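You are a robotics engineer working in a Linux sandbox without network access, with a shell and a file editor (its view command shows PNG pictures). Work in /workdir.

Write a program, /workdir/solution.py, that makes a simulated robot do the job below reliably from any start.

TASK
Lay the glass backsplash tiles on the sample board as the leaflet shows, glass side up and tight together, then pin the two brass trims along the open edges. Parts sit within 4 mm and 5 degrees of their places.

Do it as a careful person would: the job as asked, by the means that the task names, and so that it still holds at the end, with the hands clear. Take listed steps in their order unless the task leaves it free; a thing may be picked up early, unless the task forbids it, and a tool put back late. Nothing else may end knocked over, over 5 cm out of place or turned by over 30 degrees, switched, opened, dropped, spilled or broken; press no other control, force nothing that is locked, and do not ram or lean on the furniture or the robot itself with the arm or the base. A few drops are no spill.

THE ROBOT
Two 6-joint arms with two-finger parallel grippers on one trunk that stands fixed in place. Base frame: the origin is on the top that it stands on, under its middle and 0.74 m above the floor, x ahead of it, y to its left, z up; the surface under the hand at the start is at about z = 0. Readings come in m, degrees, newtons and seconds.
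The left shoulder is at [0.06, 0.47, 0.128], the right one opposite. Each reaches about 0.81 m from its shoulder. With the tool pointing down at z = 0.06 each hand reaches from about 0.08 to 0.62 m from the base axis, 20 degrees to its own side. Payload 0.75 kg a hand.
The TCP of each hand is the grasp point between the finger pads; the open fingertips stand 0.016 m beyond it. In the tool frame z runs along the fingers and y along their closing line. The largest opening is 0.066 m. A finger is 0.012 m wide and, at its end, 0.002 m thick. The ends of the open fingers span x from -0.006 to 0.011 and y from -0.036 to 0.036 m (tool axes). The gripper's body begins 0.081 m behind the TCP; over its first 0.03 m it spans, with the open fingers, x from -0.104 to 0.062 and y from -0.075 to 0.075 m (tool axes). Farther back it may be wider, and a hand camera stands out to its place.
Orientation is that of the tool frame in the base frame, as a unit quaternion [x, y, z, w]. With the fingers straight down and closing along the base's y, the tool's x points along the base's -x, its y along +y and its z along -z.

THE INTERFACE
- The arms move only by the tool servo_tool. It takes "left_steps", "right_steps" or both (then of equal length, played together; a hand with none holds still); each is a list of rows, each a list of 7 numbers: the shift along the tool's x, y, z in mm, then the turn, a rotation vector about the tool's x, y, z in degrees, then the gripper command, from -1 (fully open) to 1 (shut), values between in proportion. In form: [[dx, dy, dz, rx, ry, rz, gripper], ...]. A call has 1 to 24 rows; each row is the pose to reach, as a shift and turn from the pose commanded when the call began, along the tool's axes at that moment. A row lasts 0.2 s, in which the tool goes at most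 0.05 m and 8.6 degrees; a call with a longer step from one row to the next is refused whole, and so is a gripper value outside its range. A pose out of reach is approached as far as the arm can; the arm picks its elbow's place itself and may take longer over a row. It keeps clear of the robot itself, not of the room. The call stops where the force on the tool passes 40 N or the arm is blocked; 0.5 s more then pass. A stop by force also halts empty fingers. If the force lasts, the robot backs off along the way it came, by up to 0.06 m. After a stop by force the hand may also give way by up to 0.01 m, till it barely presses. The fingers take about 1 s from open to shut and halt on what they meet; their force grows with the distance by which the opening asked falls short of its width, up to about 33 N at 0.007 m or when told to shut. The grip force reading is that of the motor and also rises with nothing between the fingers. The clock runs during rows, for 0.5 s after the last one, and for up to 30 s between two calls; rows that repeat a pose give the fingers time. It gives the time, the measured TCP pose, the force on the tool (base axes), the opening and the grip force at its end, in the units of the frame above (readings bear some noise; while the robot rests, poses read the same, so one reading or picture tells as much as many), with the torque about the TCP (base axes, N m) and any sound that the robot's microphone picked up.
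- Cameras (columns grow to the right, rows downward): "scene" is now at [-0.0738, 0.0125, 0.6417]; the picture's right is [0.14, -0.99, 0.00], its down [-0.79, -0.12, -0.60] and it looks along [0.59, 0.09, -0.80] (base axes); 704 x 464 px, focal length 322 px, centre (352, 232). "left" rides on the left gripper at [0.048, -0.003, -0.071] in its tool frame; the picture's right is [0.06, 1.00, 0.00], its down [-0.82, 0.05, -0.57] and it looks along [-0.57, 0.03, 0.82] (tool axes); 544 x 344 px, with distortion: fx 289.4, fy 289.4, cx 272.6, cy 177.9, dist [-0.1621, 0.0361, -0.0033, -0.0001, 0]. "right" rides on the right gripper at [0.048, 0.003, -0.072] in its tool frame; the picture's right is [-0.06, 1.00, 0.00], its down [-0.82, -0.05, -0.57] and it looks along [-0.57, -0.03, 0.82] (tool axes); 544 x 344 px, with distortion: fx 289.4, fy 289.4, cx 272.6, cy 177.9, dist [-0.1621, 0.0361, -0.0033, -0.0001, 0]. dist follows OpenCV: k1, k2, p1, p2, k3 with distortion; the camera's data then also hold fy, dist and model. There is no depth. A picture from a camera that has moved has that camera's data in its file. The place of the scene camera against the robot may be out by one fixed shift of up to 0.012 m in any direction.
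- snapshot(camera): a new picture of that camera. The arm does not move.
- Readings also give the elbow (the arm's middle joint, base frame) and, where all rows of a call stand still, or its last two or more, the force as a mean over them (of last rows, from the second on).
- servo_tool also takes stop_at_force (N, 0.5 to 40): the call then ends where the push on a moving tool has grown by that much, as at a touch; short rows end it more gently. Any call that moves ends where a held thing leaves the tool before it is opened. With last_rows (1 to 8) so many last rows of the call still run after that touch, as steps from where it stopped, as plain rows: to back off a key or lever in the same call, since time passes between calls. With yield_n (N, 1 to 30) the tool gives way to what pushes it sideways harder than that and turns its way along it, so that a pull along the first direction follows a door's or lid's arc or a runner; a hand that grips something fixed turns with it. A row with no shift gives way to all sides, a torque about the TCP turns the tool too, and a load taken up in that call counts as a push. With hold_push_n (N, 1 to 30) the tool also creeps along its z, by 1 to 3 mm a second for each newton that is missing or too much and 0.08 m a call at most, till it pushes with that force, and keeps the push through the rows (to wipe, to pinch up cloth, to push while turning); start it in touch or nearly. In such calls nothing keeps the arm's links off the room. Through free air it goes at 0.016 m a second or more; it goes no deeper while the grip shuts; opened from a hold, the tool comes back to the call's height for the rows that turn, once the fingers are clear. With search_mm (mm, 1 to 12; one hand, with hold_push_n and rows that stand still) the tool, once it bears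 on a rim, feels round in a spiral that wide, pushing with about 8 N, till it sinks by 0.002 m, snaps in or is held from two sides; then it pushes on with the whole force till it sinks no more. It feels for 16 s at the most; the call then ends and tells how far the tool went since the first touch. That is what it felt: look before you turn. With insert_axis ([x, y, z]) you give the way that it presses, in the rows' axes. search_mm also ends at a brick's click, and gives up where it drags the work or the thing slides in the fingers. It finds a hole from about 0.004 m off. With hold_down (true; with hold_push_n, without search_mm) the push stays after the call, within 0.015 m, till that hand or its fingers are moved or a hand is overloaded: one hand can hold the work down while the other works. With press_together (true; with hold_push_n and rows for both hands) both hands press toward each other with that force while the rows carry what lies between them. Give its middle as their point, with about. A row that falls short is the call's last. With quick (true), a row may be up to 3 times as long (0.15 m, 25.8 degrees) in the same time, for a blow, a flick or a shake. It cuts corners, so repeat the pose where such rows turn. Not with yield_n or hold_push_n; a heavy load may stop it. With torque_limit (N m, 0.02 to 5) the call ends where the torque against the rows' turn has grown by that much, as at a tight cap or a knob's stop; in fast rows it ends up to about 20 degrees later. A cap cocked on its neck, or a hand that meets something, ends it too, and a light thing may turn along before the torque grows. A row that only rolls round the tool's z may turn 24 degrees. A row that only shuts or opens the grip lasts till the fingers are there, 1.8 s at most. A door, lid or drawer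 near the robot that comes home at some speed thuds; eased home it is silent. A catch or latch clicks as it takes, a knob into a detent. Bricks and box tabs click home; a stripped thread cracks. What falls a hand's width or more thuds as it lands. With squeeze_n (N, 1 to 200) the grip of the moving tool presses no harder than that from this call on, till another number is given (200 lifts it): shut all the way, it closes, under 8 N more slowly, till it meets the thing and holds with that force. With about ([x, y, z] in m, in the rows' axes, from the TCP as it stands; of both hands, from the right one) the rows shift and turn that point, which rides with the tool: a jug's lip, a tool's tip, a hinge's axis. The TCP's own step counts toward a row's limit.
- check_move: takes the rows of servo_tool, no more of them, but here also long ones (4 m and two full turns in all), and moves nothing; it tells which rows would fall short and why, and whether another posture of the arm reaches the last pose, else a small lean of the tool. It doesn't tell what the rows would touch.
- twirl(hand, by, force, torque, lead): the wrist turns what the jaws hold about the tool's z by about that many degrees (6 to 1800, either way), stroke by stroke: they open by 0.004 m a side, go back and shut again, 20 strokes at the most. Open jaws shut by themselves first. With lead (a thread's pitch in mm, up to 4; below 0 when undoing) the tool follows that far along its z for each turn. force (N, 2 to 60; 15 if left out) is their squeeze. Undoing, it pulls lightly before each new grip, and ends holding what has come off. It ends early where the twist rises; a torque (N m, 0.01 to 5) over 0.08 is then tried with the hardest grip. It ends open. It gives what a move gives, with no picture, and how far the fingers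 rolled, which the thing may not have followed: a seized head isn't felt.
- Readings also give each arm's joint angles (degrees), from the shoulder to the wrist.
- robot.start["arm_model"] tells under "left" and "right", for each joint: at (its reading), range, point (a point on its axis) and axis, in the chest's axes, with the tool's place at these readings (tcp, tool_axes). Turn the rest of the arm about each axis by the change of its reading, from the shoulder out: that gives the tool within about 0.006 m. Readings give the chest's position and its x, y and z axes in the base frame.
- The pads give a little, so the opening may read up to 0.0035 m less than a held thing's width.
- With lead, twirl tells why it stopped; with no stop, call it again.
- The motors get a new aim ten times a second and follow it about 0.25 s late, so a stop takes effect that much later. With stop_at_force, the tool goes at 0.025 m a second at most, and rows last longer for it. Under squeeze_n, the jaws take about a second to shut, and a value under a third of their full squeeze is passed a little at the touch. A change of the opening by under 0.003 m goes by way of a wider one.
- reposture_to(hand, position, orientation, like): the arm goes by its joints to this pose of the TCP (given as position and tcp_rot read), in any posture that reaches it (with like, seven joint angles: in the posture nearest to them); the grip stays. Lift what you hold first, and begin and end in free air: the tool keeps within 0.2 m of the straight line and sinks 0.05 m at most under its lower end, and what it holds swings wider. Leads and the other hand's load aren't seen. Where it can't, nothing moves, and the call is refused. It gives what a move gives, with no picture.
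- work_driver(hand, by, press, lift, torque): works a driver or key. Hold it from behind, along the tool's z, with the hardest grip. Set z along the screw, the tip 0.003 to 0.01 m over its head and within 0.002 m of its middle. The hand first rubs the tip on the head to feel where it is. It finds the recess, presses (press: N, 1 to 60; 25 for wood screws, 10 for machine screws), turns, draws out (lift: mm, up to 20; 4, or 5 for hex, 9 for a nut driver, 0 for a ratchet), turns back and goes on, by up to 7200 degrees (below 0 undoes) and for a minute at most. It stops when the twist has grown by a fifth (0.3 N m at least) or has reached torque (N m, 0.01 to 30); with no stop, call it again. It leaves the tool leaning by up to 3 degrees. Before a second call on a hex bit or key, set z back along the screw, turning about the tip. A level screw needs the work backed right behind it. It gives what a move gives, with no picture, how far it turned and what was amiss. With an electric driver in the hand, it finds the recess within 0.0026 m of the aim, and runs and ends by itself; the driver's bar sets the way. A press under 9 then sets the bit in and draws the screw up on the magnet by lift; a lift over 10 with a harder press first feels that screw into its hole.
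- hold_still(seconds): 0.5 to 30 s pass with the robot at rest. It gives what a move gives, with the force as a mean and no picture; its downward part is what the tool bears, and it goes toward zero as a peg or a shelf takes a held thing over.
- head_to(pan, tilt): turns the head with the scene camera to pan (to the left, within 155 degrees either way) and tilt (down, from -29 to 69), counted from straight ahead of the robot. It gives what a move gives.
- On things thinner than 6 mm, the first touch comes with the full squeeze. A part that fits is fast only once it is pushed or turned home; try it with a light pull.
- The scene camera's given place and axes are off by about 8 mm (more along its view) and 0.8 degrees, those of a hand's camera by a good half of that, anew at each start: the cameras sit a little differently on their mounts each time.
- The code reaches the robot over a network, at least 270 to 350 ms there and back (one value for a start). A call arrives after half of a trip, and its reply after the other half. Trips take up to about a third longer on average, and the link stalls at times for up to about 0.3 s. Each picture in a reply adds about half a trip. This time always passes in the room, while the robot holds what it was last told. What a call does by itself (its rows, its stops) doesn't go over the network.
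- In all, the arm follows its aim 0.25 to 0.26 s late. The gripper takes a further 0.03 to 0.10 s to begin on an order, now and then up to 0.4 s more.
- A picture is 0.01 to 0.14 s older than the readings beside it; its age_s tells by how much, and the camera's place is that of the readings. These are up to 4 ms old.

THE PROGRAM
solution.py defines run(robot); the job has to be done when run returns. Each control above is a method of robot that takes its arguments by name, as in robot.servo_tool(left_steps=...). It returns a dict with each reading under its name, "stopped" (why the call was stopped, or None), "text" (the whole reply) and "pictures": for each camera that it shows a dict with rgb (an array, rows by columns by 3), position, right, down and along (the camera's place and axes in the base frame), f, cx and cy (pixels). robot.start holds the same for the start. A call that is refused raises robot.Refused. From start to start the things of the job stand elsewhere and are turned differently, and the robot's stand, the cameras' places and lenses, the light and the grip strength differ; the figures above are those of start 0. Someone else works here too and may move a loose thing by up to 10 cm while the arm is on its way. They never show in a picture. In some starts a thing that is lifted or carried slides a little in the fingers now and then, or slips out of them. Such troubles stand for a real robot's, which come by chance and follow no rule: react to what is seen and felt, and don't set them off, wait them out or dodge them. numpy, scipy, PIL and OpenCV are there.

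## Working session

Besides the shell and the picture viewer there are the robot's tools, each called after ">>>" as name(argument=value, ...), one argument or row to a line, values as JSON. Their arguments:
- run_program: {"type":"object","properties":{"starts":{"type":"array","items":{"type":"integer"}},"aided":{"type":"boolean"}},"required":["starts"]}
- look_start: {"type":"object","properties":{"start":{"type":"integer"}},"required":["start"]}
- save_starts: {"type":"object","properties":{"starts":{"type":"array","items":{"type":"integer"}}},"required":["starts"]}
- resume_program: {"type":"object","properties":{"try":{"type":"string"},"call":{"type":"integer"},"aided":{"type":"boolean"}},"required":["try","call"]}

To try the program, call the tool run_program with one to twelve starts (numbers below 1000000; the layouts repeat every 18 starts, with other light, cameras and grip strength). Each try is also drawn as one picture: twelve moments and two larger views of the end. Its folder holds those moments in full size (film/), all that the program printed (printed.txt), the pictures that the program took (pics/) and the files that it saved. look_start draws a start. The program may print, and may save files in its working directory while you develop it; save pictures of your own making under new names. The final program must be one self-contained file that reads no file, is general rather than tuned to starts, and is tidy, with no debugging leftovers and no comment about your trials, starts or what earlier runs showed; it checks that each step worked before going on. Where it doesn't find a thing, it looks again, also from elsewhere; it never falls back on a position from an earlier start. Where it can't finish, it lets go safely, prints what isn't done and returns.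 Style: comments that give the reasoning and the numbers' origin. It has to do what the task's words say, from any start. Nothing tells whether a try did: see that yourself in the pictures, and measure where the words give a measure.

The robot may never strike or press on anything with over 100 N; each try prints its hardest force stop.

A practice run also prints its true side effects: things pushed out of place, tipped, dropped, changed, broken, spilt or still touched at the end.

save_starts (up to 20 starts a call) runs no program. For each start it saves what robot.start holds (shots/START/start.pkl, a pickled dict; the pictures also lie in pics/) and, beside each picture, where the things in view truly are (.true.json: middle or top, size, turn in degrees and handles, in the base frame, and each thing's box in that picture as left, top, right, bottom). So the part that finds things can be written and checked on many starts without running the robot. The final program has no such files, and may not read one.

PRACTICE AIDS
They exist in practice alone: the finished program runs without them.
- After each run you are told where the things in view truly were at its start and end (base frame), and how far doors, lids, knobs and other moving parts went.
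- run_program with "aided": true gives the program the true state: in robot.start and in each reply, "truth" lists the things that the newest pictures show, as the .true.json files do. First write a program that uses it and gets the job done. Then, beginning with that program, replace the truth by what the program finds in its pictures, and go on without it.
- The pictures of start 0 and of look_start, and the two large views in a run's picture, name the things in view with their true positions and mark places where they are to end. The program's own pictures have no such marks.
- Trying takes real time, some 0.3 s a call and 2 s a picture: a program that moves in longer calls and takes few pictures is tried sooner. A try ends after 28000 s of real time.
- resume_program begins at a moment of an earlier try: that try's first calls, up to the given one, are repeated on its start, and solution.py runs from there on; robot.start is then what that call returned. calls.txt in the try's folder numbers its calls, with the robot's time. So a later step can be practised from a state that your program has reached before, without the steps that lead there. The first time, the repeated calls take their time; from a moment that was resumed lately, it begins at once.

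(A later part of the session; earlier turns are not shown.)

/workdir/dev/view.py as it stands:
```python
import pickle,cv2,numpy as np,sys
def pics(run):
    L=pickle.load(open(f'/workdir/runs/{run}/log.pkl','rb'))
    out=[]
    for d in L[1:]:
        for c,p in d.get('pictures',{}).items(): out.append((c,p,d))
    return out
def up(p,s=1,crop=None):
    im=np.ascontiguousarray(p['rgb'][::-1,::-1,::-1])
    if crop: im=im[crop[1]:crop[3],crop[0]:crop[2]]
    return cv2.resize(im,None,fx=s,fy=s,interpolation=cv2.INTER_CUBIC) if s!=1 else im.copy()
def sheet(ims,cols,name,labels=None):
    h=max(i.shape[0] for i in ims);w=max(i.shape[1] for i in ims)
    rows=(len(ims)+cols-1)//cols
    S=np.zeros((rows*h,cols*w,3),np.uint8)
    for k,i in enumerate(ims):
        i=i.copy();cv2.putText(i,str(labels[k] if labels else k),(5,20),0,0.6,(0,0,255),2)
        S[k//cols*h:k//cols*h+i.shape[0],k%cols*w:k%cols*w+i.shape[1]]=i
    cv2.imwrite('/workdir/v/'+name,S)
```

```bash
cd /workdir && cat src/p7_job.py
```

```text
# ---------------------------------------------------------------------------
# Handling parts
# ---------------------------------------------------------------------------

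RELAY_COST = 4.0
DRAG_FORCE = 3.0  # the robot adds some newtons for friction; a tile follows the fingertips from about 4 N on


class Missing(Trouble):
    """A part isn't where it was taken to be."""

    def __init__(self, kind, place):
        super().__init__(f"the {kind.name} is no longer at {np.round(place, 3)}")
        self.kind, self.place = kind, place


class Handler(Bench):
    """Picks parts up and gets them into the hand that can reach their place."""

    def arm(self, side):
        return self.arms[list(SIDES).index(side)]

    def grips_at(self, kind, place):
        return grips(self.room, self.arms, kind, self.board.pose @ place, crosswise=False)

    def relay(self, kind, first, last):
        """The best place to set a part down for another grip: cost, first grip and pose on the board."""
        best = math.inf, None, None
        among = [grip for each in (first, last) for grip in sorted(each, key=lambda grip: each[grip][0])[:8]]
        for extra, place in resting_places(kind, self.laid):
            middle = grips(self.room, self.arms, kind, self.board.pose @ place, among=among)
            cost, grip = cheapest(first, middle)
            cost += RELAY_COST + extra + cheapest(middle, last)[0]
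            if cost < best[0]:
                best = cost, grip, inverse(self.board.pose) @ middle[grip][1]
        return best

    def fetch(self, kind, place):
        """Gets a part in hand for a place on the board. Returns the arm and that place, turned to suit the grip."""
        for _ in range(8):
            self.find(kind)
            # A part that has gone astray may lie on others or in the way, so it goes first.
            parts = [part for part in self.stock(kind) if part.astray][:1] or self.stock(kind)
            if not parts:
                raise Trouble(f"no {kind.name} was found")
            if parts[0].astray and self.make_room(parts[0]):
                continue
            if not face_up(parts[0].pose):
                self.turn_over(parts[0])
                continue
            choices = [(part, grips(self.room, self.arms, kind, part.pose, obstacles=self.obstacles(part))) for part in parts]
            last = self.grips_at(kind, place)
            plans = [(*cheapest(first, last), None, part, first) for part, first in choices]
            if min(plan[0] for plan in plans) > RELAY_COST + 2:
                plans += [(*self.relay(kind, first, last), part, first) for part, first in choices if first]
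            cost, grip, resting, part, first = min(plans, key=lambda plan: plan[0])
            if cost == math.inf:
                self.loose.remove(part)
                raise Trouble(f"no hand can bring the {kind.name} to its place")
            arm, part.pose = self.arm(grip.side), first[grip][1]
            if self.pick(arm, part, grip_pose(kind, grip.lean, grip.along)):
                if resting is None:
                    return arm, inverse(self.board.pose) @ last[grip][1]
                self.set_down(arm, resting)
        raise Trouble(f"the {kind.name} didn't get into the right hand")

    def make_room(self, part):
        """Drags a part aside with the fingertips, if that is worth it for a better grip. Returns whether it did."""
        roll, kind = as_it_lies(part.kind, part.pose)
        pose, obstacles = part.pose @ roll, self.obstacles(part)
        here = grips(self.room, self.arms, kind, pose, obstacles=obstacles)
        limit = cheapest({grip: here[grip] for grip in here if abs(grip.along) < 30 * MM})[0]
        offsets = [each for each in drags(self.room, self.arms, kind, pose, obstacles) if each[0] < limit] if limit > 2.5 else []
        for _, offset in sorted(offsets, key=lambda each: each[0])[:3]:
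            ways = self.room.ranked([Way(extra + self.effort(arm, hand), arm, [hand, shift(*offset) @ hand], None)
                                     for arm in self.arms for extra, hand in touching_poses(kind, pose)], 1)
            if ways:
                self.drag(ways[0].arm, part, ways[0].hands[0], offset)
                return True
        return False

    def drag(self, arm, part, hand, offset):
        """Sets the fingertips on a part and draws it by an offset, then looks where it has got to."""
        before = part.pose[:3, 3]
        self.room.drags.append((before, offset / np.linalg.norm(offset)))
        with self.room.wary(hand):
            if not part.follow(self.look(arm, above(hand)), part_shape(part.kind), PART_SLACK):
                raise Missing(part.kind, before)
            hand = shift(*part.pose[:3, 3] - before) @ hand
            arm.move(2 * MM, shift(z=12 * MM) @ hand)
            arm.move((hand, SLIDE_STEP), pressing=True)
            arm.wipe(shift(*offset) @ arm.hand, DRAG_FORCE)
        arm.move((above(arm.hand), CAREFUL_STEP))
        self.loose.remove(part)
        self.look_for(part.kind, before + 0.7 * offset)

    def turn_over(self, part):
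        """Passes a part from hand to hand, and sets it on the board the right way up."""
        cost, giver, first, taker, second, meeting = plan_handover(self.room, self.arms, part, self.obstacles(part))
        if cost == math.inf:
            raise Trouble(f"the hands can't turn the {part.kind.name} over")
        if not self.pick(giver, part, first):
            return
        self.go(giver, meeting @ inverse(giver.load.hold))
        giver.load.follow(giver.picture())
        # Each hand is unsure of its place by some millimetres, so the second one goes by its own pictures.
        held = Part(part.kind, giver.hand @ giver.load.hold, spread(4, 1.5))
        openings = {giver: giver.load.width + FINGER_PLAYS[0], taker: part.kind.size[1] + FINGER_PLAYS[0]}
        taker.opening = openings[taker]
        try:
            for back in (60 * MM, 20 * MM):
                self.go(taker, held.pose @ shift(z=back) @ second, alone=False)
                if not held.follow(taker.picture(), part_shape(part.kind), PART_SLACK):
                    raise Trouble(f"the {taker.side} hand doesn't see the {part.kind.name} held out to it")
            taker.move((held.pose @ second, CAREFUL_STEP))
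            taker.reach(held.pose @ second, 2 * MM)
            hand = taker.hand
            taker.move(0.0, pressing=True)
            taker.load = Load(held, hand)
            if not taker.holding:
                taker.load = None
                raise Trouble(f"the {taker.side} hand missed the {part.kind.name}")
            giver.load = None
        finally:
            empty = taker if giver.load else giver
            empty.move(openings[empty], (empty.hand @ shift(z=-HOVER), CAREFUL_STEP))
        self.put_aside(taker)

    def pick(self, arm, part, grip):
        """Takes a part up. False, with nothing touched, if a close look calls for another plan."""
        with self.room.wary(part.pose @ grip):
            play = self.size_up(arm, part, grip)
            if play is None:
                return False
            # A last look from just over the part takes out the error that the way down has brought.
            arm.opening = np.abs(grip[:3, 1]) @ part.kind.size + play
            arm.move(shift(z=14 * MM) @ part.pose @ grip)
            if not part.follow(arm.picture(), part_shape(part.kind), spread(2, 1)):
                raise Missing(part.kind, part.pose[:3, 3])
            self.descend(arm, part.pose @ grip)
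            hand = arm.hand
            arm.move(0.0, pressing=True)
            self.loose.remove(part)
            arm.load = Load(part, hand)
            if not arm.holding:
                raise Trouble(f"the fingers shut to {arm.gap / MM:.0f} mm on the {part.kind.name}")
        arm.move((above(hand), CAREFUL_STEP))
        return True

    def size_up(self, arm, part, grip):
        """Looks at a part from over its grip. Returns the play for the fingers, or None if the grip won't do."""
        kind, planned = part.kind, finger_play(self.obstacles(part), part.kind, part.pose, grip)
        for _ in range(3):
            picture = self.look(arm, above(part.pose @ grip))
            if not part.follow(picture, part_shape(kind), PART_SLACK):
                raise Missing(kind, part.pose[:3, 3])
            if distance(arm.hand, above(part.pose @ grip)) < 12 * MM:
                break
        play = finger_play(self.obstacles(part), kind, part.pose, grip)
        if face_up(part.pose):
            seen, laid = looks(picture, kind, part.pose), not play and self.is_fixed(picture, kind, part.pose)
            # A part that has gone astray may well lie next to one of its colour.
            if laid or max(seen.shades.values()) < 0.15 or (seen.runs_on and part.rank[0] and not part.astray):
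                raise Missing(kind, part.pose[:3, 3])
            part.vote(seen.shades)
        if part.kind != kind or (planned and not play) or arm.solve(part.pose @ grip, SAFE_LEEWAY / 2) is None:
            return None
        return max(play, FINGER_PLAYS[-1])

    def descend(self, arm, goal):
        """Brings the fingertips the last bit down, and makes sure that they got there."""
        for _ in range(3):
            arm.move((goal, CAREFUL_STEP), pressing=True)
            miss = arm.hand[:3, 3] - goal[:3, 3]
            if miss[2] > 4.5 * MM or (miss[2] < 1.2 * MM and np.linalg.norm(miss[:2]) < 2.5 * MM):
                break
        if miss[2] > 3.5 * MM:
            raise Trouble(f"the {arm.side} fingers came down on something")

    def hover(self, arm, place):
        """Brings the held part over a place on the board, and sees how the two lie to each other."""
        for _ in range(3):
            picture = self.look(arm, above(self.board.pose @ place @ inverse(arm.load.hold)))
            arm.load.follow(picture)
            if self.follow_board(arm, picture):
                return
            before = self.board.pose
            self.locate_board()
            # With the board unmoved, it was only this view that showed too little of it.
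            if np.linalg.norm(apply(before, place[:3, 3]) - apply(self.board.pose, place[:3, 3])) < 6 * MM:
                return self.go(arm, above(self.board.pose @ place @ inverse(arm.load.hold)))
        raise Trouble("the board keeps moving")

    def approach(self, arm, hand):
        """Brings the empty hand over a pose on the board, and sees how the board lies from there."""
        if not self.follow_board(arm, self.look(arm, above(self.board.pose @ hand))):
            self.locate_board()
            self.go(arm, above(self.board.pose @ hand))

    def lower(self, arm, place):
        """Lowers the held part till it rests at a place on the board."""
        goal = self.board.pose @ shift(z=-1.5 * MM) @ place @ inverse(arm.load.hold)
        with self.room.wary(goal):
            arm.move(shift(z=24 * MM) @ goal, (goal, CAREFUL_STEP), pressing=True)
        # The soft joints may have left it hanging.
        gap = arm.hand[2, 3] - goal[2, 3]
        if gap > 2 * MM:
            arm.move((shift(z=-1 * MM) @ goal, SLIDE_STEP), pressing=True)
        if not arm.holding:
            raise Trouble(f"the {arm.load.kind.name} slipped out of the {arm.side} hand")

    def release(self, arm):
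        """Counts the held part as a loose one again, and returns it."""
        part = Part(arm.load.kind, arm.hand @ arm.load.hold, spread(1.5, 1), astray=True)
        part.votes, arm.load = arm.load.part.votes, None
        self.loose.append(part)
        return part

    def let_go(self, arm, play):
        """Opens by play and rises. Returns the part."""
        opening, hand, part = arm.load.width + play, arm.hand, self.release(arm)
        arm.move(opening, (above(hand), CAREFUL_STEP))
        return part

    def set_down(self, arm, place):
        self.hover(arm, place)
        self.lower(arm, place)
        self.let_go(arm, 12 * MM)

    def put_aside(self, arm):
        """Sets the held part down at the handiest free place on the board."""
        load = arm.load
        ways = self.room.ranked([Way(extra, arm, [self.board.pose @ spot @ turned @ inverse(load.hold)], spot @ turned)
                                 for extra, spot in resting_places(load.kind, self.laid) for turned in same_looks(GREEN)], 0)
        # A part that is held by its back or side can only go back to where it lay.
        if ways and load.hold[2, 2] < -0.7:
            return self.set_down(arm, ways[0].detail)
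        self.go(arm, above(load.taken_at))
        arm.move((load.taken_at, CAREFUL_STEP), pressing=True)
        self.let_go(arm, FINGER_PLAYS[1])


# ---------------------------------------------------------------------------
# Laying the tiles
# ---------------------------------------------------------------------------

UP, LEFT = np.array([0.0, 1, 0]), np.array([-1.0, 0, 0])
# A tile is set down this far out from its place: clear of its neighbour for all
# the hand's error, and with room for a finger between it and the row above.
SET_DOWN_OFFSET = np.array([9, -14, 0]) * MM
# A push aims this far past the place, for the hand's error, and adds a force
# that moves three tiles but not the board. A little of it holds the tile in its corner.
OVERSHOOT, PUSH_FORCE, CORNER_FORCE = 1.5 * MM, 3.0, 0.8
TIGHT, NEAR_ENOUGH = 1.1 * MM, 3 * MM
# From this far off, a tile is pushed to its place: it would be too near the row above for a grip.
SLIDING_RANGE = box_mm((-3, -24, -7), (200, 3, 5), None)


class Tiler(Handler):

    def lay_tile(self, slot):
        arm, place = self.fetch(slot.kind, shift(*SET_DOWN_OFFSET) @ slot.place)
        self.hover(arm, place)
        self.lower(arm, place)
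        against = self.board.pose @ shift(-SET_DOWN_OFFSET[0] - OVERSHOOT, 0, -0.5 * MM) @ place @ inverse(arm.load.hold)
        with self.room.wary(against):
            arm.move((against, SLIDE_STEP), force=self.board.pose[:3, :3] @ LEFT * PUSH_FORCE)
        # At ease again, the fingers won't jerk the tile as they open.
        arm.move((arm.hand, SLIDE_STEP), pressing=True)
        part = self.let_go(arm, 6 * MM)
        self.push(slot, UP, SET_DOWN_OFFSET * UP)
        self.loose.remove(part)
        self.laid.append(slot)

    def push(self, slot, direction, offset):
        """Pushes a tile that lies off its place by an offset home in one direction, with both fingertips."""
        aside = UP + LEFT - direction
        edge = (slot.place[:3, 3] - direction * slot.kind.size / 2 + aside * (offset @ aside)) * (1, 1, 0)

        def at(hand, back):
            return self.board.pose @ shift(*(edge - back * direction)) @ hand

        start = PUSH_RUN_UP - offset @ direction
        ways = self.room.ranked([Way(extra + self.effort(arm, at(hand, start)), arm, [at(hand, start), at(hand, 0)], hand)
                                 for arm in self.arms for extra, hand in pushing_poses(direction)], 1)
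        if not ways:
            raise Trouble(f"no hand reaches behind the {slot.kind.name}")
        _, arm, _, hand = ways[0]
        self.approach(arm, shift(*(edge - start * direction)) @ hand)
        # The fingers widen upward, so they stay 14 mm inside the tile's corners and thus off the rails.
        arm.opening = np.clip(np.abs(aside) @ slot.kind.size - 28 * MM, 7 * MM, 50 * MM)
        with self.room.wary(at(hand, start)):
            arm.move(shift(z=15 * MM) @ at(hand, start))
            self.descend(arm, at(hand, start))
            arm.move((at(hand, -OVERSHOOT), SLIDE_STEP), force=self.board.pose[:3, :3] @ (PUSH_FORCE * direction + CORNER_FORCE * aside))
        arm.move((at(hand, 6 * MM), SLIDE_STEP), (above(at(hand, 6 * MM)), CAREFUL_STEP))

    def inspect(self, slot):
        """How a laid part lies to its place, as a step in the board's axes; None if it isn't seen there."""
        others = [other for other in self.laid if other is not slot]
        for attempt in range(2):
            middle = apply(self.board.pose, slot.place[:3, 3])
            for arm, hand in itertools.islice(self.views(middle, 0.125), 2):
                picture = self.look(arm, hand)
                if self.board.follow(picture, board_shape(self.laid, with_tiles=False), BOARD_SLACK, self.covers()):
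                    fit = refit(picture, laid_shape(slot, others), self.board.pose @ slot.place,
                                spread(2, 2, 0.3, 0.2, 0.2, 1), spread(6, 6, 0, 0, 0, 5))
                    if fit:
                        step = to_step(inverse(self.board.pose @ slot.place) @ fit.pose)
                        return np.kron(np.eye(2), slot.place[:3, :3]) @ step
            if attempt == 0:
                self.locate_board()
        return None

    def tighten(self, slot):
        """Checks a laid tile, and pushes it again while one of its corners stands out."""
        for pushes in range(4):
            error = self.inspect(slot)
            if error is None or abs(error[5]) > 12 * DEG:
                self.laid = [other for other in self.laid if other is not slot]
                raise Missing(slot.kind, apply(self.board.pose, slot.place[:3, 3]))
            gap, direction = max(((-error[:3] @ direction + abs(error[5]) * side / 4, direction)
                                  for direction, side in zip((UP, LEFT), slot.kind.size)), key=lambda option: option[0])
            if gap < TIGHT + pushes * 0.4 * MM or pushes == 3:
                break
            self.push(slot, direction, -gap * direction)
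        if gap > NEAR_ENOUGH:
            raise Trouble(f"the {slot.kind.name} stays {gap / MM:.0f} mm from its place")

    def slide_in(self, slot):
        """Pushes home a tile that lies flat in line with its place. False if there is none."""
        for part, turned in itertools.product(self.stock(slot.kind), same_looks(slot.kind)):
            step = to_step(inverse(self.board.pose @ slot.place) @ part.pose @ turned)
            guided = slot.place[0, 3] + step[0] < HOLES[2, 0] - 8 * MM  # the row above ends there
            if guided and box_distance(SLIDING_RANGE, step[:3]) == 0 and np.linalg.norm(step[3:]) < 12 * DEG:
                self.push(slot, UP, step[:3])
                self.push(slot, LEFT, step[:3] * LEFT ** 2)
                self.loose.remove(part)
                self.laid.append(slot)
                return True
        return False

    def tile(self, slot, ends_row):
        if self.is_open(slot) and not self.slide_in(slot):
            self.lay_tile(slot)
        self.tighten(slot)
        if ends_row:
            self.push(slot, LEFT, -NEAR_ENOUGH * LEFT)
            self.tighten(slot)
```

```bash
cd /workdir && cat src/p8_trim.py src/p9_run.py src/debug.py
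```

```text
# ---------------------------------------------------------------------------
# Pinning the trims
# ---------------------------------------------------------------------------

# In a trim's slot, x points to its stop and y to the tiles. It is stood on its pins short of both.
STAND_OFF = np.array([-12 * MM, -4.5 * MM, PIN_LENGTH])
# Fingers this far apart, with their tips this high over the board, keep a
# standing trim upright within 5 degrees, let it fall freely, and clear the tiles.
CAGE_GAP, CAGE_HEIGHT = 12.7 * MM, 11 * MM
# Sweeps across the holes: how far the hand goes to the side and how hard it ends pushing (N).
SWEEPS = [(2.5 * MM, 2.0), (-2 * MM, -1.2), (2.5 * MM, 3.0), (-1 * MM, -0.5)]
LIGHT_SQUEEZE, FULL_SQUEEZE, PRESS_FORCE = 3, 200, 6.0
CREEP_STEP = 1.2 * MM
PIN_SIGN = 37  # grey levels; pins give 45 or more, a patterned ground up to 30
SEATED = 3 * MM


class Trimmer(Tiler):

    def views_across(self, pose, height, leans):
        """Vantages on a trim from the side, from where both of its ends show."""
        for skew in (0, 15, 35):
            yield from self.views(pose[:3, 3], height, heading(pose) + np.array([90 - skew, 90 + skew, skew - 90, -skew - 90]) * DEG, leans)

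    def examine(self, glimpse):
        """Finds out which trim was glimpsed, just where it lies, and which way its pins point."""
        if glimpse.kind not in TRIM_KINDS:
            return super().examine(glimpse)
        self.loose.remove(glimpse)
        pose, best = level(glimpse.pose), None
        for attempt in range(4):
            views = list(itertools.islice(self.views_across(pose, 0.135 + 0.01 * attempt, (0, 15, -15)), 2))
            if not views or (best and best[0].support > 0.92):
                break
            picture = self.look(*views[attempt % len(views)])
            middle, length, ended = trace_bar(picture, pose)
            if length < 0.1:
                if attempt > 0:
                    break
                continue
            measured = ended and measure_trim(picture, middle, length)
            if measured and not self.is_fixed(picture, measured[0], measured[1].pose):
                kind, fit = measured
                middle = fit.pose
                if best is None or fit.support > best[0].support:
                    best = fit, kind, picture
            pose = level(middle)
        if best:
            fit, kind, picture = best
            signs = pin_signs(picture, kind, fit.pose)
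            roll = turn(0, (signs.argmax() + 1) * math.pi / 2 * (signs.max() > PIN_SIGN))
            part = Part(kind, fit.pose @ roll, spread(3, 1.5), picture.hand, (True, 2.0), glimpse.astray)
            part.examined = True
            self.loose = [other for other in self.loose if not other.overlaps(part) and not (other.kind == kind and other.examined)] + [part]

    def insert(self, slot):
        """Gets a trim's pins into their holes, which leave less play (0.6 mm) than the hand's error.

        Standing on its pins, the trim is slid against its stop, which sets it lengthwise.
        Then loose fingers sweep it sideways, and its own weight drops each pin in as it passes.
        """
        arm, place = self.fetch(slot.kind, slot.place)
        grip = inverse(slot.place) @ place
        standing = slot.place @ shift(*STAND_OFF) @ grip
        self.hover(arm, standing)
        self.lower(arm, standing)
        grip = grip @ inverse(arm.load.hold)
        grip[2, 3] = CAGE_HEIGHT - slot.kind.size[2] / 2 + TIP_HALF_WIDTH * abs(grip[2, 0])
        part = self.release(arm)

        def at(x, y):
            return self.board.pose @ slot.place @ shift(x, y) @ grip

        def cage(x, y, **options):
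            arm.move(CAGE_GAP, (at(x, y), SLIDE_STEP), **options)
            arm.reach(at(x, y), 1.5 * MM)

        cage(*STAND_OFF[:2])
        # The lightly shut fingers slip along the trim once it has met its stop.
        along = 6 * MM
        try:
            arm.move(0.0, (at(along, STAND_OFF[1]), SLIDE_STEP), pressing=True, squeeze_n=LIGHT_SQUEEZE)
        finally:
            arm.move(CAGE_GAP, pressing=True, squeeze_n=FULL_SQUEEZE)
        self.follow_board(arm, arm.picture())
        cage(along, STAND_OFF[1])
        for aside, force in SWEEPS:
            # Drifting on toward the stop keeps the trim against it.
            along += 2 * MM
            arm.move((at(along, aside), CREEP_STEP), force=(self.board.pose @ slot.place)[:3, 1] * force)
        arm.move((at(along, 0), CREEP_STEP))
        arm.move(slot.kind.size[1] + FINGER_PLAYS[1], (above(at(along, 0)), CAREFUL_STEP))
        self.loose.remove(part)
        self.laid.append(slot)

    def seat_errors(self, slot):
        """How far the worse end of a trim lies from its place, by each view that shows it there with its pins down.

        In a slanting view from the side, an end that stands 9 mm high looks far out of line.
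        """
        others, ends = [other for other in self.laid if other is not slot], pin_feet(slot.kind) * (1, 0, 0)
        for attempt in range(2):
            for arm, hand in itertools.islice(self.views_across(self.board.pose @ slot.place, 0.12, (15, 28)), 2):
                picture = self.look(arm, hand)
                if self.board.follow(picture, board_shape(others), BOARD_SLACK, self.covers() + [(slot_box(slot), self.board.pose)]):
                    place = self.board.pose @ slot.place
                    fit = refit(picture, laid_shape(slot, others), place, spread(1, 1, 1, 2, 0.4, 0.4), spread(3, 3, 5, 2, 3, 2))
                    if fit and pin_signs(picture, slot.kind, fit.pose)[1] < PIN_SIGN:
                        yield np.linalg.norm(apply(fit.pose, ends) - apply(place, ends), axis=1).max()
            if attempt == 0:
                self.locate_board()

    def is_seated(self, slot, within):
        """Glare can shift the edges of brass, so a trim that looks just out of place gets a second look."""
        for error in itertools.islice(self.seat_errors(slot), 2):
            if not within <= error < 1.5 * within:
                return error < within
        return False

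    def press(self, slot):
        """Presses a trim home with the shut fingertips."""
        tops = [slot.place @ turned @ shift(z=GRIP_DEPTH) @ grip_pose(slot.kind, lean) for turned in same_looks(slot.kind) for lean in LEANS]
        ways = self.room.ranked([Way(3 * top[2, 0] ** 2 + self.effort(arm, self.board.pose @ top), arm, [self.board.pose @ top], top)
                                 for arm in self.arms for top in tops], 1)
        if not ways:
            raise Trouble(f"no hand reaches the {slot.kind.name}")
        _, arm, _, top = ways[0]
        self.approach(arm, top)
        hand = self.board.pose @ top
        arm.move(2 * MM, shift(z=12 * MM) @ hand)
        arm.move((hand, SLIDE_STEP), force=np.array([0, 0, -PRESS_FORCE]))
        arm.move((above(hand), CAREFUL_STEP))

    def pin(self, slot):
        if self.is_open(slot):
            self.insert(slot)
        # A trim that still stands on its pins would topple under the press, so look first.
        if self.is_seated(slot, 1.5 * SEATED):
            self.press(slot)
            if self.is_seated(slot, SEATED):
                return
        self.laid = [other for other in self.laid if other is not slot]
        self.loose.append(Part(slot.kind, self.board.pose @ slot.place, spread(5, 3), astray=True))
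        raise Trouble(f"the {slot.kind.name} doesn't sit in its holes")


# ---------------------------------------------------------------------------
# The job
# ---------------------------------------------------------------------------

TRIES = 10


class Job(Trimmer):

    def empty_hands(self):
        """Sets down what a hand still holds. Returns what was lost from one, as (kind, place)."""
        lost = []
        for arm in sorted(self.arms, key=lambda arm: arm.holding):
            if arm.holding:
                self.put_aside(arm)
            elif arm.load:
                lost.append((arm.load.kind, arm.hand[:3, 3]))
                opening, arm.load = arm.load.width + FINGER_PLAYS[0], None
                arm.move(opening)
        return lost

    def insist(self, step, *arguments):
        """Tries a step till it works, TRIES times at the most. After a trouble, first finds what went astray."""
        missing = []
        for attempt in range(TRIES):
            try:
                missing += self.empty_hands()
                while missing:
                    self.look_for(*missing.pop())
                return step(*arguments)
            except Trouble as trouble:
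                print(f"Trouble: {trouble}")
                if attempt == TRIES - 1:
                    raise
                if isinstance(trouble, Missing):
                    missing.append((trouble.kind, trouble.place))

    def work(self):
        self.insist(self.calibrate)
        self.insist(self.survey)
        for row in ROWS:
            for slot in row:
                self.insist(self.tile, slot, slot is row[-1])
        for slot in TRIMS:
            self.insist(self.pin, slot)

    def finish(self):
        """Leaves the hands empty and clear of the work, as far as each of these steps succeeds."""
        self.deadline = math.inf
        for step in [self.empty_hands] * 2 + [functools.partial(self.park, arm) for arm in self.arms] * 2:
            try:
                step()
            except Trouble as trouble:
                print(f"Trouble: {trouble}")


def run(robot):
    job = Job(robot)
    try:
        job.work()
    except (Trouble, OutOfTime) as trouble:
        print(f"Stopped, because {trouble}. Not in place:", ", ".join(slot.kind.name for slot in job.open_slots()) or "nothing")
    job.finish()


# ---- development hooks (not in the final program) ----
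import pickle as _pk, time as _tm, traceback as _tb, os as _os, glob as _gl
LOG = dict(pics=[], fits=[], calls=[], notes=[], saves=[])
_U = np.array([1e3] * 3 + [1 / DEG] * 3)
np.set_printoptions(precision=1, suppress=True, linewidth=200)
_T = dict(t=0.0, n=0)
_FN = _tb.extract_stack()[-1].filename
def _where():
    return '>'.join(f.name for f in _tb.extract_stack()[:-2] if f.name[0] not in '_<' and f.name not in ('run', 'work', 'insist', 'call') and f.filename == _FN)
MAX_CALLS, MAX_CPU = 1500, 1000
class _Spy:
    def __init__(s, r): s._r = r; s.start = r.start; s.Refused = r.Refused
    def __getattr__(s, name):
        f = getattr(s._r, name)
        def call(**k):
            _T['own'] = _T.get('own', 0) + 1
            if _T['own'] > MAX_CALLS or _tm.process_time() > MAX_CPU: raise RuntimeError('watchdog')
            r = f(**k); _T['n'] += 1
            _T['t'] = r.get('time_s', _T['t'])
            if r.get('truth'): _T['truth'] = r['truth']
            LOG['calls'].append(dict(n=_T['n'], name=name, args=k, where=_where(), reply={a: b for a, b in r.items() if a not in ('pictures', 'truth')}))
            if r.get('stopped'): note('[stopped: %s]' % r['stopped'][:160])
            return r
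        return call
_pic0 = Arm.picture
def _pic(self):
    p = _pic0(self); p.index = len(LOG['pics'])
    d = dict(p.data); d['rgb'] = cv2.imencode('.png', d['rgb'])[1]
    j = _T.get('job')
    LOG['pics'].append(dict(data=d, mount=self.mount, hand=p.hand, gap=p.gap, side=self.side, n=_T['n'], t=_T['t'], where=_where(), offsets=self.offsets.copy(), cast=self.cast, truth=_T.get('truth'),
        laid=len(j.laid) if j else 0, board=j and j.board and j.board.pose, hold=self.load and self.load.hold))
    return p
Arm.picture = _pic
_fit0 = fit_shape
def fit_shape(picture, shape, guess, covariance, covers=()):
    f = _fit0(picture, shape, guess, covariance, covers)
    try: px = Outline(picture, shape, f.pose, covers).pixels.astype(np.float16)
    except Exception: px = np.zeros((0, 2))
    LOG['fits'].append(dict(pic=getattr(picture, 'index', -1), where=_where(), guess=guess, prior=covariance, fit=tuple(f), px=px, camera=picture.camera,
        boxes=[tuple(b) for b in shape.boxes], plain=[tuple(b) for b in shape.plain], edges=[tuple(e) for e in shape.fixed_edges], covers=[(tuple(b), p) for b, p in covers]))
    return f
def note(*a):
    LOG['notes'].append('%d t=%.0f p%d ' % (_T['n'], _T['t'], len(LOG['pics']) - 1) + ' '.join(str(x) for x in a))
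_print = print
def print(*a, **k): note('PRINT', *a); _print('t=%.0f' % _T['t'], *[str(x)[:170] for x in a], **k)
def _wrap(cls, name, after):
    f = getattr(cls, name, None)
    if f is None: return
    def _w(self, *a, **k):
        r = f(self, *a, **k)
        try: x = after(self, r, *a, **k)
        except Exception as e: x = ('hook failed', e)
        if x is not None: note(name, *x)
        return r
    _w.__name__ = name; setattr(cls, name, _w)
def _stock(j): return [' | '.join('%s%s %s' % (p.kind.name[:11], '' if p.rank[0] else '?', np.round(p.pose[:3, 3] * 1e3).astype(int)) for p in j.loose)]
def _plain(j):
    return dict(arms=[dict(offsets=a.offsets, mount=a.mount, cast=a.cast, command=a.command, command_known=a.command_known, opening=a.opening,
                           load=a.load and dict(kind=a.load.kind.name, hold=a.load.hold, width=a.load.width)) for a in j.arms], leaflet=j.room.leaflet, wall=j.room.left_wall, parked=set(j.parked),
                board=dict(j.board.__dict__), laid=[i for i, s in enumerate(sum(ROWS, []) + TRIMS) if any(s is o for o in j.laid)],
                loose=[{**p.__dict__, 'kind': p.kind.name, 'votes': dict(p.votes)} for p in j.loose], n=_T['n'], t=_T['t'])
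def _save(j, tag):
    LOG['saves'].append({**_plain(j), 'tag': tag}); return ['SAVE', tag]
def _restore(j, s):
    K = {k.name: k for k in TILE_KINDS + TRIM_KINDS}
    for a, d in zip(j.arms, s['arms']):
        a.__dict__.update(d)
        if d['load']:
            a.load = Load.__new__(Load); a.load.__dict__.update(d['load']); a.load.kind = K[d['load']['kind']]
            a.load.part = Part(a.load.kind, a.hand @ a.load.hold, LEFT_OVER); a.load.taken_at = a.hand; a.load.part.votes = {a.load.kind.colour: 1.0}
    j.room.leaflet, j.parked = s['leaflet'], set(s['parked']); j.room.left_wall = s.get('wall', 0.63); j.board = Thing(None, None); j.board.__dict__.update(s['board'])
    j.laid = [(sum(ROWS, []) + TRIMS)[i] for i in s['laid']]
    for d in s['loose']:
        p = Part(K[d['kind']], d['pose'], d['covariance']); p.__dict__.update({**d, 'kind': p.kind}); j.loose.append(p)
    _T['n'], _T['t'] = s['n'], s['t']
_wrap(Job, 'calibrate', lambda j, r: [np.r_[j.arms[0].offsets, j.arms[1].offsets] / DEG, to_step(j.board.pose) * _U])
_wrap(Job, 'survey', lambda j, r: ['wall %.3f' % j.room.left_wall] + _stock(j))
_wrap(Job, 'look_for', lambda j, r, *a: _stock(j))
_wrap(Job, 'locate_board', lambda j, r: [to_step(j.board.pose) * _U])
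_wrap(Job, 'follow_board', lambda j, r, *a: None if r else ['FAILED'])
_wrap(Load, 'follow', lambda l, r, *a: None if r else ['in hand FAILED'])
_wrap(Job, 'pick', lambda j, r, a, p, g: [r, a.side, p.kind.name, np.round(p.pose[:3, 3] * 1e3), 'lean %.0f gap %.1f' % (math.atan2(g[0, 2], -g[2, 2]) / DEG, a.gap * 1e3)])
_wrap(Job, 'lower', lambda j, r, a, p: [to_step(inverse(p) @ inverse(j.board.pose) @ a.hand @ a.load.hold) * _U])
_wrap(Job, 'set_down', lambda j, r, a, p: [to_step(p) * _U])
_wrap(Job, 'push', lambda j, r, s, d, g: [s.kind.name, d, g * 1e3])
_wrap(Job, 'slide_in', lambda j, r, s: [s.kind.name] if r else None)
_wrap(Job, 'inspect', lambda j, r, s, *a: [s.kind.name, None if r is None else r * _U])
_wrap(Job, 'examine', lambda j, r, g: [g.kind.name[:5], np.round(g.pose[:3, 3] * 1e3), '->', *['%s %s up %.0f' % (p.kind.name[:5], to_step(level(p.pose)) * _U, p.pose[2, 2]) for p in j.loose if p.kind in TRIM_KINDS and p.examined]])
_se0 = Job.seat_errors
def _se(j, s):
    for e in _se0(j, s):
        note('seat_error', s.kind.name[:5], '%.1f' % (e * 1e3), _truth(j, s)); yield e
Job.seat_errors = _se
_wrap(Job, 'drag', lambda j, r, a, p, h, o: [a.side, p.kind.name, np.round(p.pose[:3, 3] * 1e3), 'by', np.round(o * 1e3)])
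_wrap(Job, 'find_tumbled', lambda j, r, k, *a: [k.name, r and (np.round(r.pose[:3, 3] * 1e3), 'tilt %.0f' % (math.acos(np.clip(r.pose[2, 2], -1, 1)) / DEG))])
_wrap(Job, 'press', lambda j, r, s: [])
_wrap(Job, 'turn_over', lambda j, r, s: _save(j, 'turned'))
_signs0 = pin_signs
def pin_signs(*a):
    r = _signs0(*a); note('pin signs', r); return r
_plan0 = plan_handover
def plan_handover(*a):
    h = _plan0(*a)
    if h.giver: note('handover %.1f' % h.cost, h.giver.side, np.arcsin([h.first[0, 2], h.second[0, 2]]) / DEG, h.meeting[:3, 3] * 1e3, h.giver.solve(h.meeting @ h.first) / DEG, h.taker.solve(h.meeting @ h.second) / DEG)
    return h
_wrap(Job, 'insist', lambda j, r, step, *a: _save(j, step.__name__ + ' ' + (a[0].kind.name if a else '')))
_init0 = Job.__init__
def _init(self, robot):
    _init0(self, robot); _T['job'] = self
    if robot.start.get('time_s', 0) > 5:
        # resumed: take the state that an earlier try saved at this very moment
        for f in sorted(_gl.glob('/workdir/runs/*/saves.pkl'), reverse=True):
            for s in _pk.load(open(f, 'rb'))[::-1]:
                if abs(s['t'] - robot.start['time_s']) < 0.04 * s['t'] + 5 and np.allclose(s['at'], robot.start['left_position'] + robot.start['right_position'], atol=0.0025):
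                    _restore(self, s); self.calibrate = self.survey = lambda: None; _print('restored', f, s['tag']); return
        raise RuntimeError('no saved state at %s' % robot.start['time_s'])
Job.__init__ = _init
_save0 = _save
def _save(j, tag):
    r = _save0(j, tag); c = [c['reply'] for c in LOG['calls'] if 'left_position' in c['reply']]
    if c: LOG['saves'][-1]['at'] = list(c[-1]['left_position']) + list(c[-1]['right_position'])
    else: LOG['saves'].pop()
    return r
_run = run
def run(robot):
    try: _run(_Spy(robot))
    except Exception: _print(_tb.format_exc()[-1200:])
    finally:
        _print('calls', _T['n'], 'pics', len(LOG['pics']), 'sim s', _T['t'], 'cpu', round(_tm.process_time()))
        _pk.dump(LOG, open('log.pkl', 'wb')); _pk.dump(LOG['saves'], open('saves.pkl', 'wb')); open('notes.txt', 'w').write('\n'.join(LOG['notes']) + '\n')
_play0 = Arm.play
def _play(self, rows, **o):
    before = self.joints - self.offsets; r = _play0(self, rows, **o)
    q = [backward(self.side, p @ TCP_TO_HAND) for p, _ in rows]
    LOG.setdefault('plays', []).append(dict(n=_T['n'], side=self.side, where=_where(), before=before, rows=q, after=self.joints - self.offsets, stopped=r, load=bool(self.load), command=self.command, reading=self.reading))
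    return r
_play.__name__ = '_play'; Arm.play = _play
def _truth(j, slot):
    T = {t['name']: t for t in _T.get('truth', [])}
    t, b = T.get(slot.kind.name), T.get('sample board')
    if not t or not b: return ''
    B = shift(*b['centre'][:2], BOARD_TOP) @ turn(2, b['yaw'] * DEG)
    r = inverse(B @ slot.place) @ shift(*t['centre']) @ turn(2, t['yaw'] * DEG)
    return 'TRUE %s z%.0f y%.0f t%s B%s' % (r[:2, 3] * 1e3, t['centre'][2] * 1e3 - 23, (heading(r) / DEG + 90) % 180 - 90, t['tilt'], [round(v * 1e3) for v in b['centre'][:2]])
```

```bash
cd /workdir && cat dev/ttum.py; echo ------; cat dev/x_drop.py; echo ------; cat dev/t.py; echo -----; cat dev/thand.py; echo ----; cat dev/show.py; ls runs | tail -30
```

```text
# ttum.py: replays look_for's pictures after drops and checks what is found against the truth
exec(open('/workdir/dev/t.py').read())
K={k.name:k for k in TILE_KINDS+TRIM_KINDS}
def case(run,first,name,force=False):
    L=newlog(run);P=L['pics'];idx=[]
    for i in range(first,len(P)):
        if P[i]['where'].endswith('look_for>look'): idx.append(i)
        elif idx: break
    s=[s for s in L['saves'] if s['n']<P[first]['n']][-1]
    j=Job.__new__(Job);j.room=Room();j.room.leaflet=s['leaflet'];j.board=Thing(P[idx[0]]['board'],LEFT_OVER);j.laid=[(sum(ROWS,[])+TRIMS)[i] for i in s['laid']];j.loose=[];j.lost={}
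    for d in s['loose']:
        p=Part(K[d['kind']],d['pose'],d['covariance']);p.__dict__.update({**d,'kind':p.kind});j.loose.append(p)
    h=P[first-1]['hand'][:3,3];taken=min((p for p in j.loose if p.kind.name==name),key=lambda p:math.dist(p.pose[:3,3],h),default=None)
    if taken and math.dist(taken.pose[:2,3],h[:2])<.03: j.loose.remove(taken)
    cast=None if 'cast' in P[idx[0]] else None
    pics=iter([getpic(L,i) for i in idx]);j.views=lambda *a,**k:[(None,None)]*len(idx);j.look=lambda *a:next(pics);j.locate_board=lambda:None
    place=next((d['hand'][:3,3] for d in L.get('drops',[]) if d['pic']==first),P[idx[0]]['hand'][:3,3])
    t0=time.time();j.look_for(K[name],place);A=[p for p in j.loose if p.astray and p.kind.name==name]
    T=[t for i in idx for t in P[i]['truth'] if t['name']==name]
    out='none'
    if A and T:
        p=A[-1];t=min(T,key=lambda t:math.dist(t['centre'],p.pose[:3,3]));out='err %s tilt %.0f (true %s) rank %s'%(np.round((p.pose[:3,3]-t['centre'])*1e3),math.acos(p.pose[2,2])/DEG,t['tilt'],np.round(p.rank,1))
    print(run,first,name,len(idx),'pics',out,'%.0fs'%(time.time()-t0),flush=True);return j,L
if __name__=='__main__':
    for a in (('022_start3',50,'blue mosaic strip'),('025_start2',44,'green half tile'),('025_start7',154,'teal half tile'),('025_start5',64,'blue mosaic strip'),('025_start1',27,'green tile')): case(*a)
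------
# stress test: drops parts on the way, to see how they land and whether the job recovers
MAX_CALLS, MAX_CPU = 1400, 900
_D = dict(rng=None, done=set(), p=0.85, force=False, n=0)
_play1 = Arm.play
def _dplay(self, rows, **o):
    j = _T['job']; w = _where() + '>' + _tb.extract_stack()[-2].name
    if _D['rng'] is None: _D['rng'] = np.random.default_rng(int(abs(self.robot.start['left_position'][0]) * 1e5 + abs(self.robot.start['right_position'][1]) * 1e4))
    rng = _D['rng']
    if self.load and self.holding and '>go' in w and 'put_aside' not in w and 'turn_over' not in w and len(rows) > 7 and (_D['force'] or len(j.laid) not in _D['done']):
        _D['done'].add(len(j.laid))
        if _D['force'] or rng.random() < _D['p']:
            k = int(rng.integers(1, len(rows) - 3)); wide = min(self.load.width + 0.016, FULL_GAP)
            _play1(self, rows[:k] + [(p, wide) for p, _ in rows[k:k + 3]] + [(rows[k + 2][0], wide)] * 2, **o)
            self.command, self.command_known = self.reading, False
            _D['n'] += 1; note('DROP', self.load.kind.name, 'row %d of %d' % (k, len(rows)), np.round(self.hand[:3, 3] * 1e3))
            LOG.setdefault('drops', []).append(dict(kind=self.load.kind.name, pic=len(LOG['pics']), hand=self.hand, laid=len(j.laid)))
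            return 'stopped: the held thing left the tool (test)'
    return _play1(self, rows, **o)
_dplay.__name__ = '_play'; Arm.play = _dplay
_search0 = Bench.search
def _search(self, enough, rounds=SEARCH_POINTS): return _search0(self, enough, rounds[:1])
Bench.search = _search
_print1 = print
def print(*a, **k):
    if '(test)' not in str(a[0]): _print1(*a, **k)
    if 'was found' in str(a[0]):
        _D['nf'] = _D.get('nf', 0) + 1
        if _D['nf'] >= 2: raise OutOfTime('test: not found')
_work0 = Job.work
def _work(self):
    try: return _work0(self)
    except (Trouble, OutOfTime) as t: _print1('FAILED after %d drops, %d laid: %s' % (_D['n'], len(self.laid), t))
    _D['force'] = True; _D['nf'] = -99
    for slot in [s for s in self.open_slots()][1:]:
        parts = [p for p in self.stock(slot.kind) if not p.astray]
        if not parts: continue
        try:
            self.empty_hands(); part = parts[0]
            G = grips(self.room, self.arms, part.kind, part.pose, obstacles=self.obstacles(part))
            if not G: continue
            g = min(G, key=lambda g: G[g][0]); arm, part.pose = self.arm(g.side), G[g][1]
            if not self.pick(arm, part, grip_pose(part.kind, g.lean, g.along)): continue
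            goal = arm.hand.copy(); goal[:2, 3] += 0.85 * (apply(self.board.pose, slot.place[:3, 3]) - goal[:3, 3])[:2]
            try: self.go(arm, goal)
            except Trouble: pass
            for m in self.empty_hands(): self.look_for(*m)
        except Trouble as t: note('phase 2 trouble', t)
Job.work = _work
------
# common test imports: the real sources + loaders
import glob,pickle,json,time,sys,os
for f in sorted(glob.glob('/workdir/src/p?_*.py')): exec(compile(open(f).read(),f,'exec'))
sys.path.insert(0,'/workdir/dev')
from view import sheet
np.set_printoptions(precision=2,suppress=True,linewidth=200)
U=np.array([1e3]*3+[1/DEG]*3)
def old(run):
    L=pickle.load(open(f'/workdir/runs/{run}/log.pkl','rb'));out=[];last=L[0];th={};hist=[]
    for d in L:
        if 'left_position' in d: last=d;hist.append(d)
        for t in d.get('truth',[]) or []:
            key=t['name']
            if key.endswith('tile') or 'strip' in key: key=key+str(t['centre'])
            th[key]=t
        for c,p in d.get('pictures',{}).items():
            if c!='scene': out.append(dict(h=c,p=p,r=last,th=dict(th),tag=d['tag'],hist=list(hist[-6:])))
    return out
def readhand(h,p): return frame(np.array([p['right'],p['down'],p['along']]).T,p['position'])@inverse(given_mount(h))
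def upim(pic,s=1):
    im=np.ascontiguousarray(pic.data['rgb'][::-1,::-1,::-1]);return cv2.resize(im,None,fx=s,fy=s,interpolation=cv2.INTER_CUBIC) if s!=1 else im
def dots(im,pic,shape,pose,col=(0,0,255),s=1,covers=()):
    o=Outline(pic,shape,pose,covers)
    for u in o.pixels: cv2.circle(im,tuple(np.round(((pic.size-1-u+.5)*s-.5)*16).astype(int)),12 if s==1 else 20,col,-1,cv2.LINE_AA,4)
    return im
def classim(pic):
    cols=dict(grey=(128,128,128),wood=(40,80,130),tray=(110,70,30),green=(0,255,0),teal=(200,200,0),blue=(255,0,0),white=(255,255,255),yellow=(0,230,255))
    im=sum(pic.colours[k][...,None]*np.array(c) for k,c in cols.items())*pic.free[...,None]
    return np.ascontiguousarray(np.clip(im,0,255).astype(np.uint8)[::-1,::-1])
def truepose(t,z=None): return shift(*t['centre'][:2],t['centre'][2] if z is None else z)@turn(2,t['yaw']*DEG)
def findmount(h,p,gap):
    mount=given_mount(h);pic=Picture(p,mount,np.eye(4),gap);pic.free[4:-4,4:-4]=1
    cov=adjoint(mount)@spread(4,4,5.5,.3,.3,.3)@adjoint(mount).T
    f=fit_shape(pic,finger_shape(gap),np.eye(4),cov);return inverse(f.pose)@mount,f
def newlog(run): return pickle.load(open(sorted(glob.glob('/workdir/runs/*'+run))[-1]+'/log.pkl','rb'))
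def getpic(L,i,cast=None):
    p=L['pics'][i];d=dict(p['data']);d['rgb']=cv2.imdecode(d['rgb'],1);pic=Picture(d,p['mount'],p['hand'],p['gap'],p.get('cast') if cast is None else cast);pic.index=i;return pic
def bundle(items,build,p0,names,iters=4,prior=3.0):
    "items: [pic,pose,covers]; build(params mm)->Shape with a fixed edge layout"
    p=np.array(p0,float)
    for it in range(iters):
        A=np.eye(len(p))/prior**2;b=-(p-p0)/prior**2;rs=[]
        for item in items:
            pic,pose,covers=item;sh=build(p);f=fit_shape(pic,sh,pose,spread(2,1),covers);item[1]=f.pose
            if f.support<.7: continue
            o=Outline(pic,sh,f.pose,covers);st,off=o.strengths(4);best=(st*np.exp(-.5*(off/1.5)**2)).argmax(1);i=np.arange(len(best));st,miss=st[i,best],off[i,best]
            w=st/(1+(miss/.7)**2)**2/.35**2*np.minimum(1,4/np.bincount(o.which)[o.which]);J=[]
            for k in range(len(p)):
                q=p.copy();q[k]+=.002;o2=Outline(pic,build(q),f.pose,covers)
                J.append(np.sum((o2.pixels-o.pixels)*o.outward,1)/.002 if len(o2.pixels)==len(o.pixels) else 0*miss)
            J=np.array(J).T;J[np.abs(J)>20]=0;J=np.c_[J,np.ones(len(J))][:,:len(p)];S=o.slopes;N=np.linalg.inv(S.T@(S*w[:,None])+np.linalg.inv(spread(5,2)));K=J.T@(S*w[:,None])
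            A+=J.T@(J*w[:,None])-K@N@K.T;b+=J.T@(w*miss)-K@N@(S.T@(w*miss));rs.append(f.support)
        p+=np.linalg.solve(A,b);print(it,len(rs),'support %.3f'%np.mean(rs))
    print(' '.join('%s=%.2f(%.2f)'%x for x in zip(names,p,np.sqrt(np.diag(np.linalg.inv(A))))));return p
-----
exec(open('/workdir/dev/t.py').read())
class R: start=pickle.load(open('/workdir/shots/3/start.pkl','rb'))
arms=[Arm(R,s) for s in SIDES];room=Room();room.leaflet=np.array([.52,.05]);room.left_wall=.65
for x,y,z,yaw,q in [(333,-417,7,-2,2),(340,-448,7,6,2),(333,-417,6,-2,1),(333,-417,6,-2,3),(350,0,26,90,1),(350,0,26,90,3),(450,100,26,0,1),(450,100,26,0,3),(170,-29,6,-86,1),(268,-514,6,25,3)]:
    part=Part(LONG_TRIM,shift(x*MM,y*MM,z*MM)@turn(2,yaw*DEG)@turn(0,q*math.pi/2),LEFT_OVER);t=time.time()
    h=plan_handover(room,arms,part,[])
    if h.giver is None: print(x,y,yaw,q,'none');continue
    with np.printoptions(precision=0):
        print(x,y,yaw,q,'cost %.1f %.0fs'%(h.cost,time.time()-t),h.giver.side,'leans',np.arcsin([h.first[0,2],h.second[0,2]])/DEG,'at',h.meeting[:3,3]*1e3,'bar',h.meeting[:3,0]*100,'\n    pick',h.giver.solve(part.pose@h.first)/DEG,'give',h.giver.solve(h.meeting@h.first)/DEG,'take',h.taker.solve(h.meeting@h.second)/DEG)
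----
# show.py RUN i,j,k|a:b|RUN2/i [cols] [scale] [nodots]: pictures of a dev run with the last fits drawn
import sys,pickle,cv2,numpy as np,glob
sys.path.insert(0,'/workdir/dev')
from view import sheet
def load(r): return pickle.load(open(sorted(glob.glob('/workdir/runs/*'+r))[-1]+'/log.pkl','rb'))
L=load(sys.argv[1]);idx=[]
for part in sys.argv[2].split(','):
    if '/' in part: r,part=part.split('/');L=load(r)
    if ':' in part: a,b=part.split(':');idx+=[(L,i) for i in range(int(a),min(int(b),len(L['pics'])))]
    else: idx.append((L,int(part)))
cols=int(sys.argv[3]) if len(sys.argv)>3 else 3;s=float(sys.argv[4]) if len(sys.argv)>4 else 1
ims=[];labs=[]
for L,i in idx:
    p=L['pics'][i];im=np.ascontiguousarray(cv2.imdecode(p['data']['rgb'],1)[::-1,::-1,::-1]);H,W=im.shape[:2]
    if s!=1: im=cv2.resize(im,None,fx=s,fy=s,interpolation=cv2.INTER_CUBIC if s>1 else cv2.INTER_AREA)
    F=[f for f in L['fits'] if f['pic']==i%len(L['pics'])]
    if len(sys.argv)<=5:
        for f in F:
            if f['fit'][2]<0.5 and len(F)>6: continue
            for u in f['px'].astype(float): cv2.circle(im,tuple(np.round(((np.array([W,H])-1-u+.5)*s-.5)*16).astype(int)),int(10*max(s,1)**.5),(0,0,255) if f['fit'][2]>.72 else (255,0,255),-1,cv2.LINE_AA,4)
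    ims.append(im);labs.append('%d %s %s'%(i,p['where'].split('>')[-1][:14],' '.join('%.2f'%f['fit'][2] for f in F[:5])))
sheet(ims,cols,'a.png',labs)
022_start3
022_start4
022_start5
022_start7
022_start8
022_start9
023_start1
024_start14
024_start37
024_start38
024_start39
024_start42
024_start46
024_start48
024_start49
024_start51
024_start52
024_start53
024_start9
025_start0
025_start1
025_start10
025_start12
025_start15
025_start2
025_start4
025_start5
025_start6
025_start7
026_start0
```

```bash
cd /workdir && export OMP_NUM_THREADS=1 && timeout 100 python3 dev/show.py 025_start5 65,66,67,68 2 1.5 nodots
```

```text
(no output)
```

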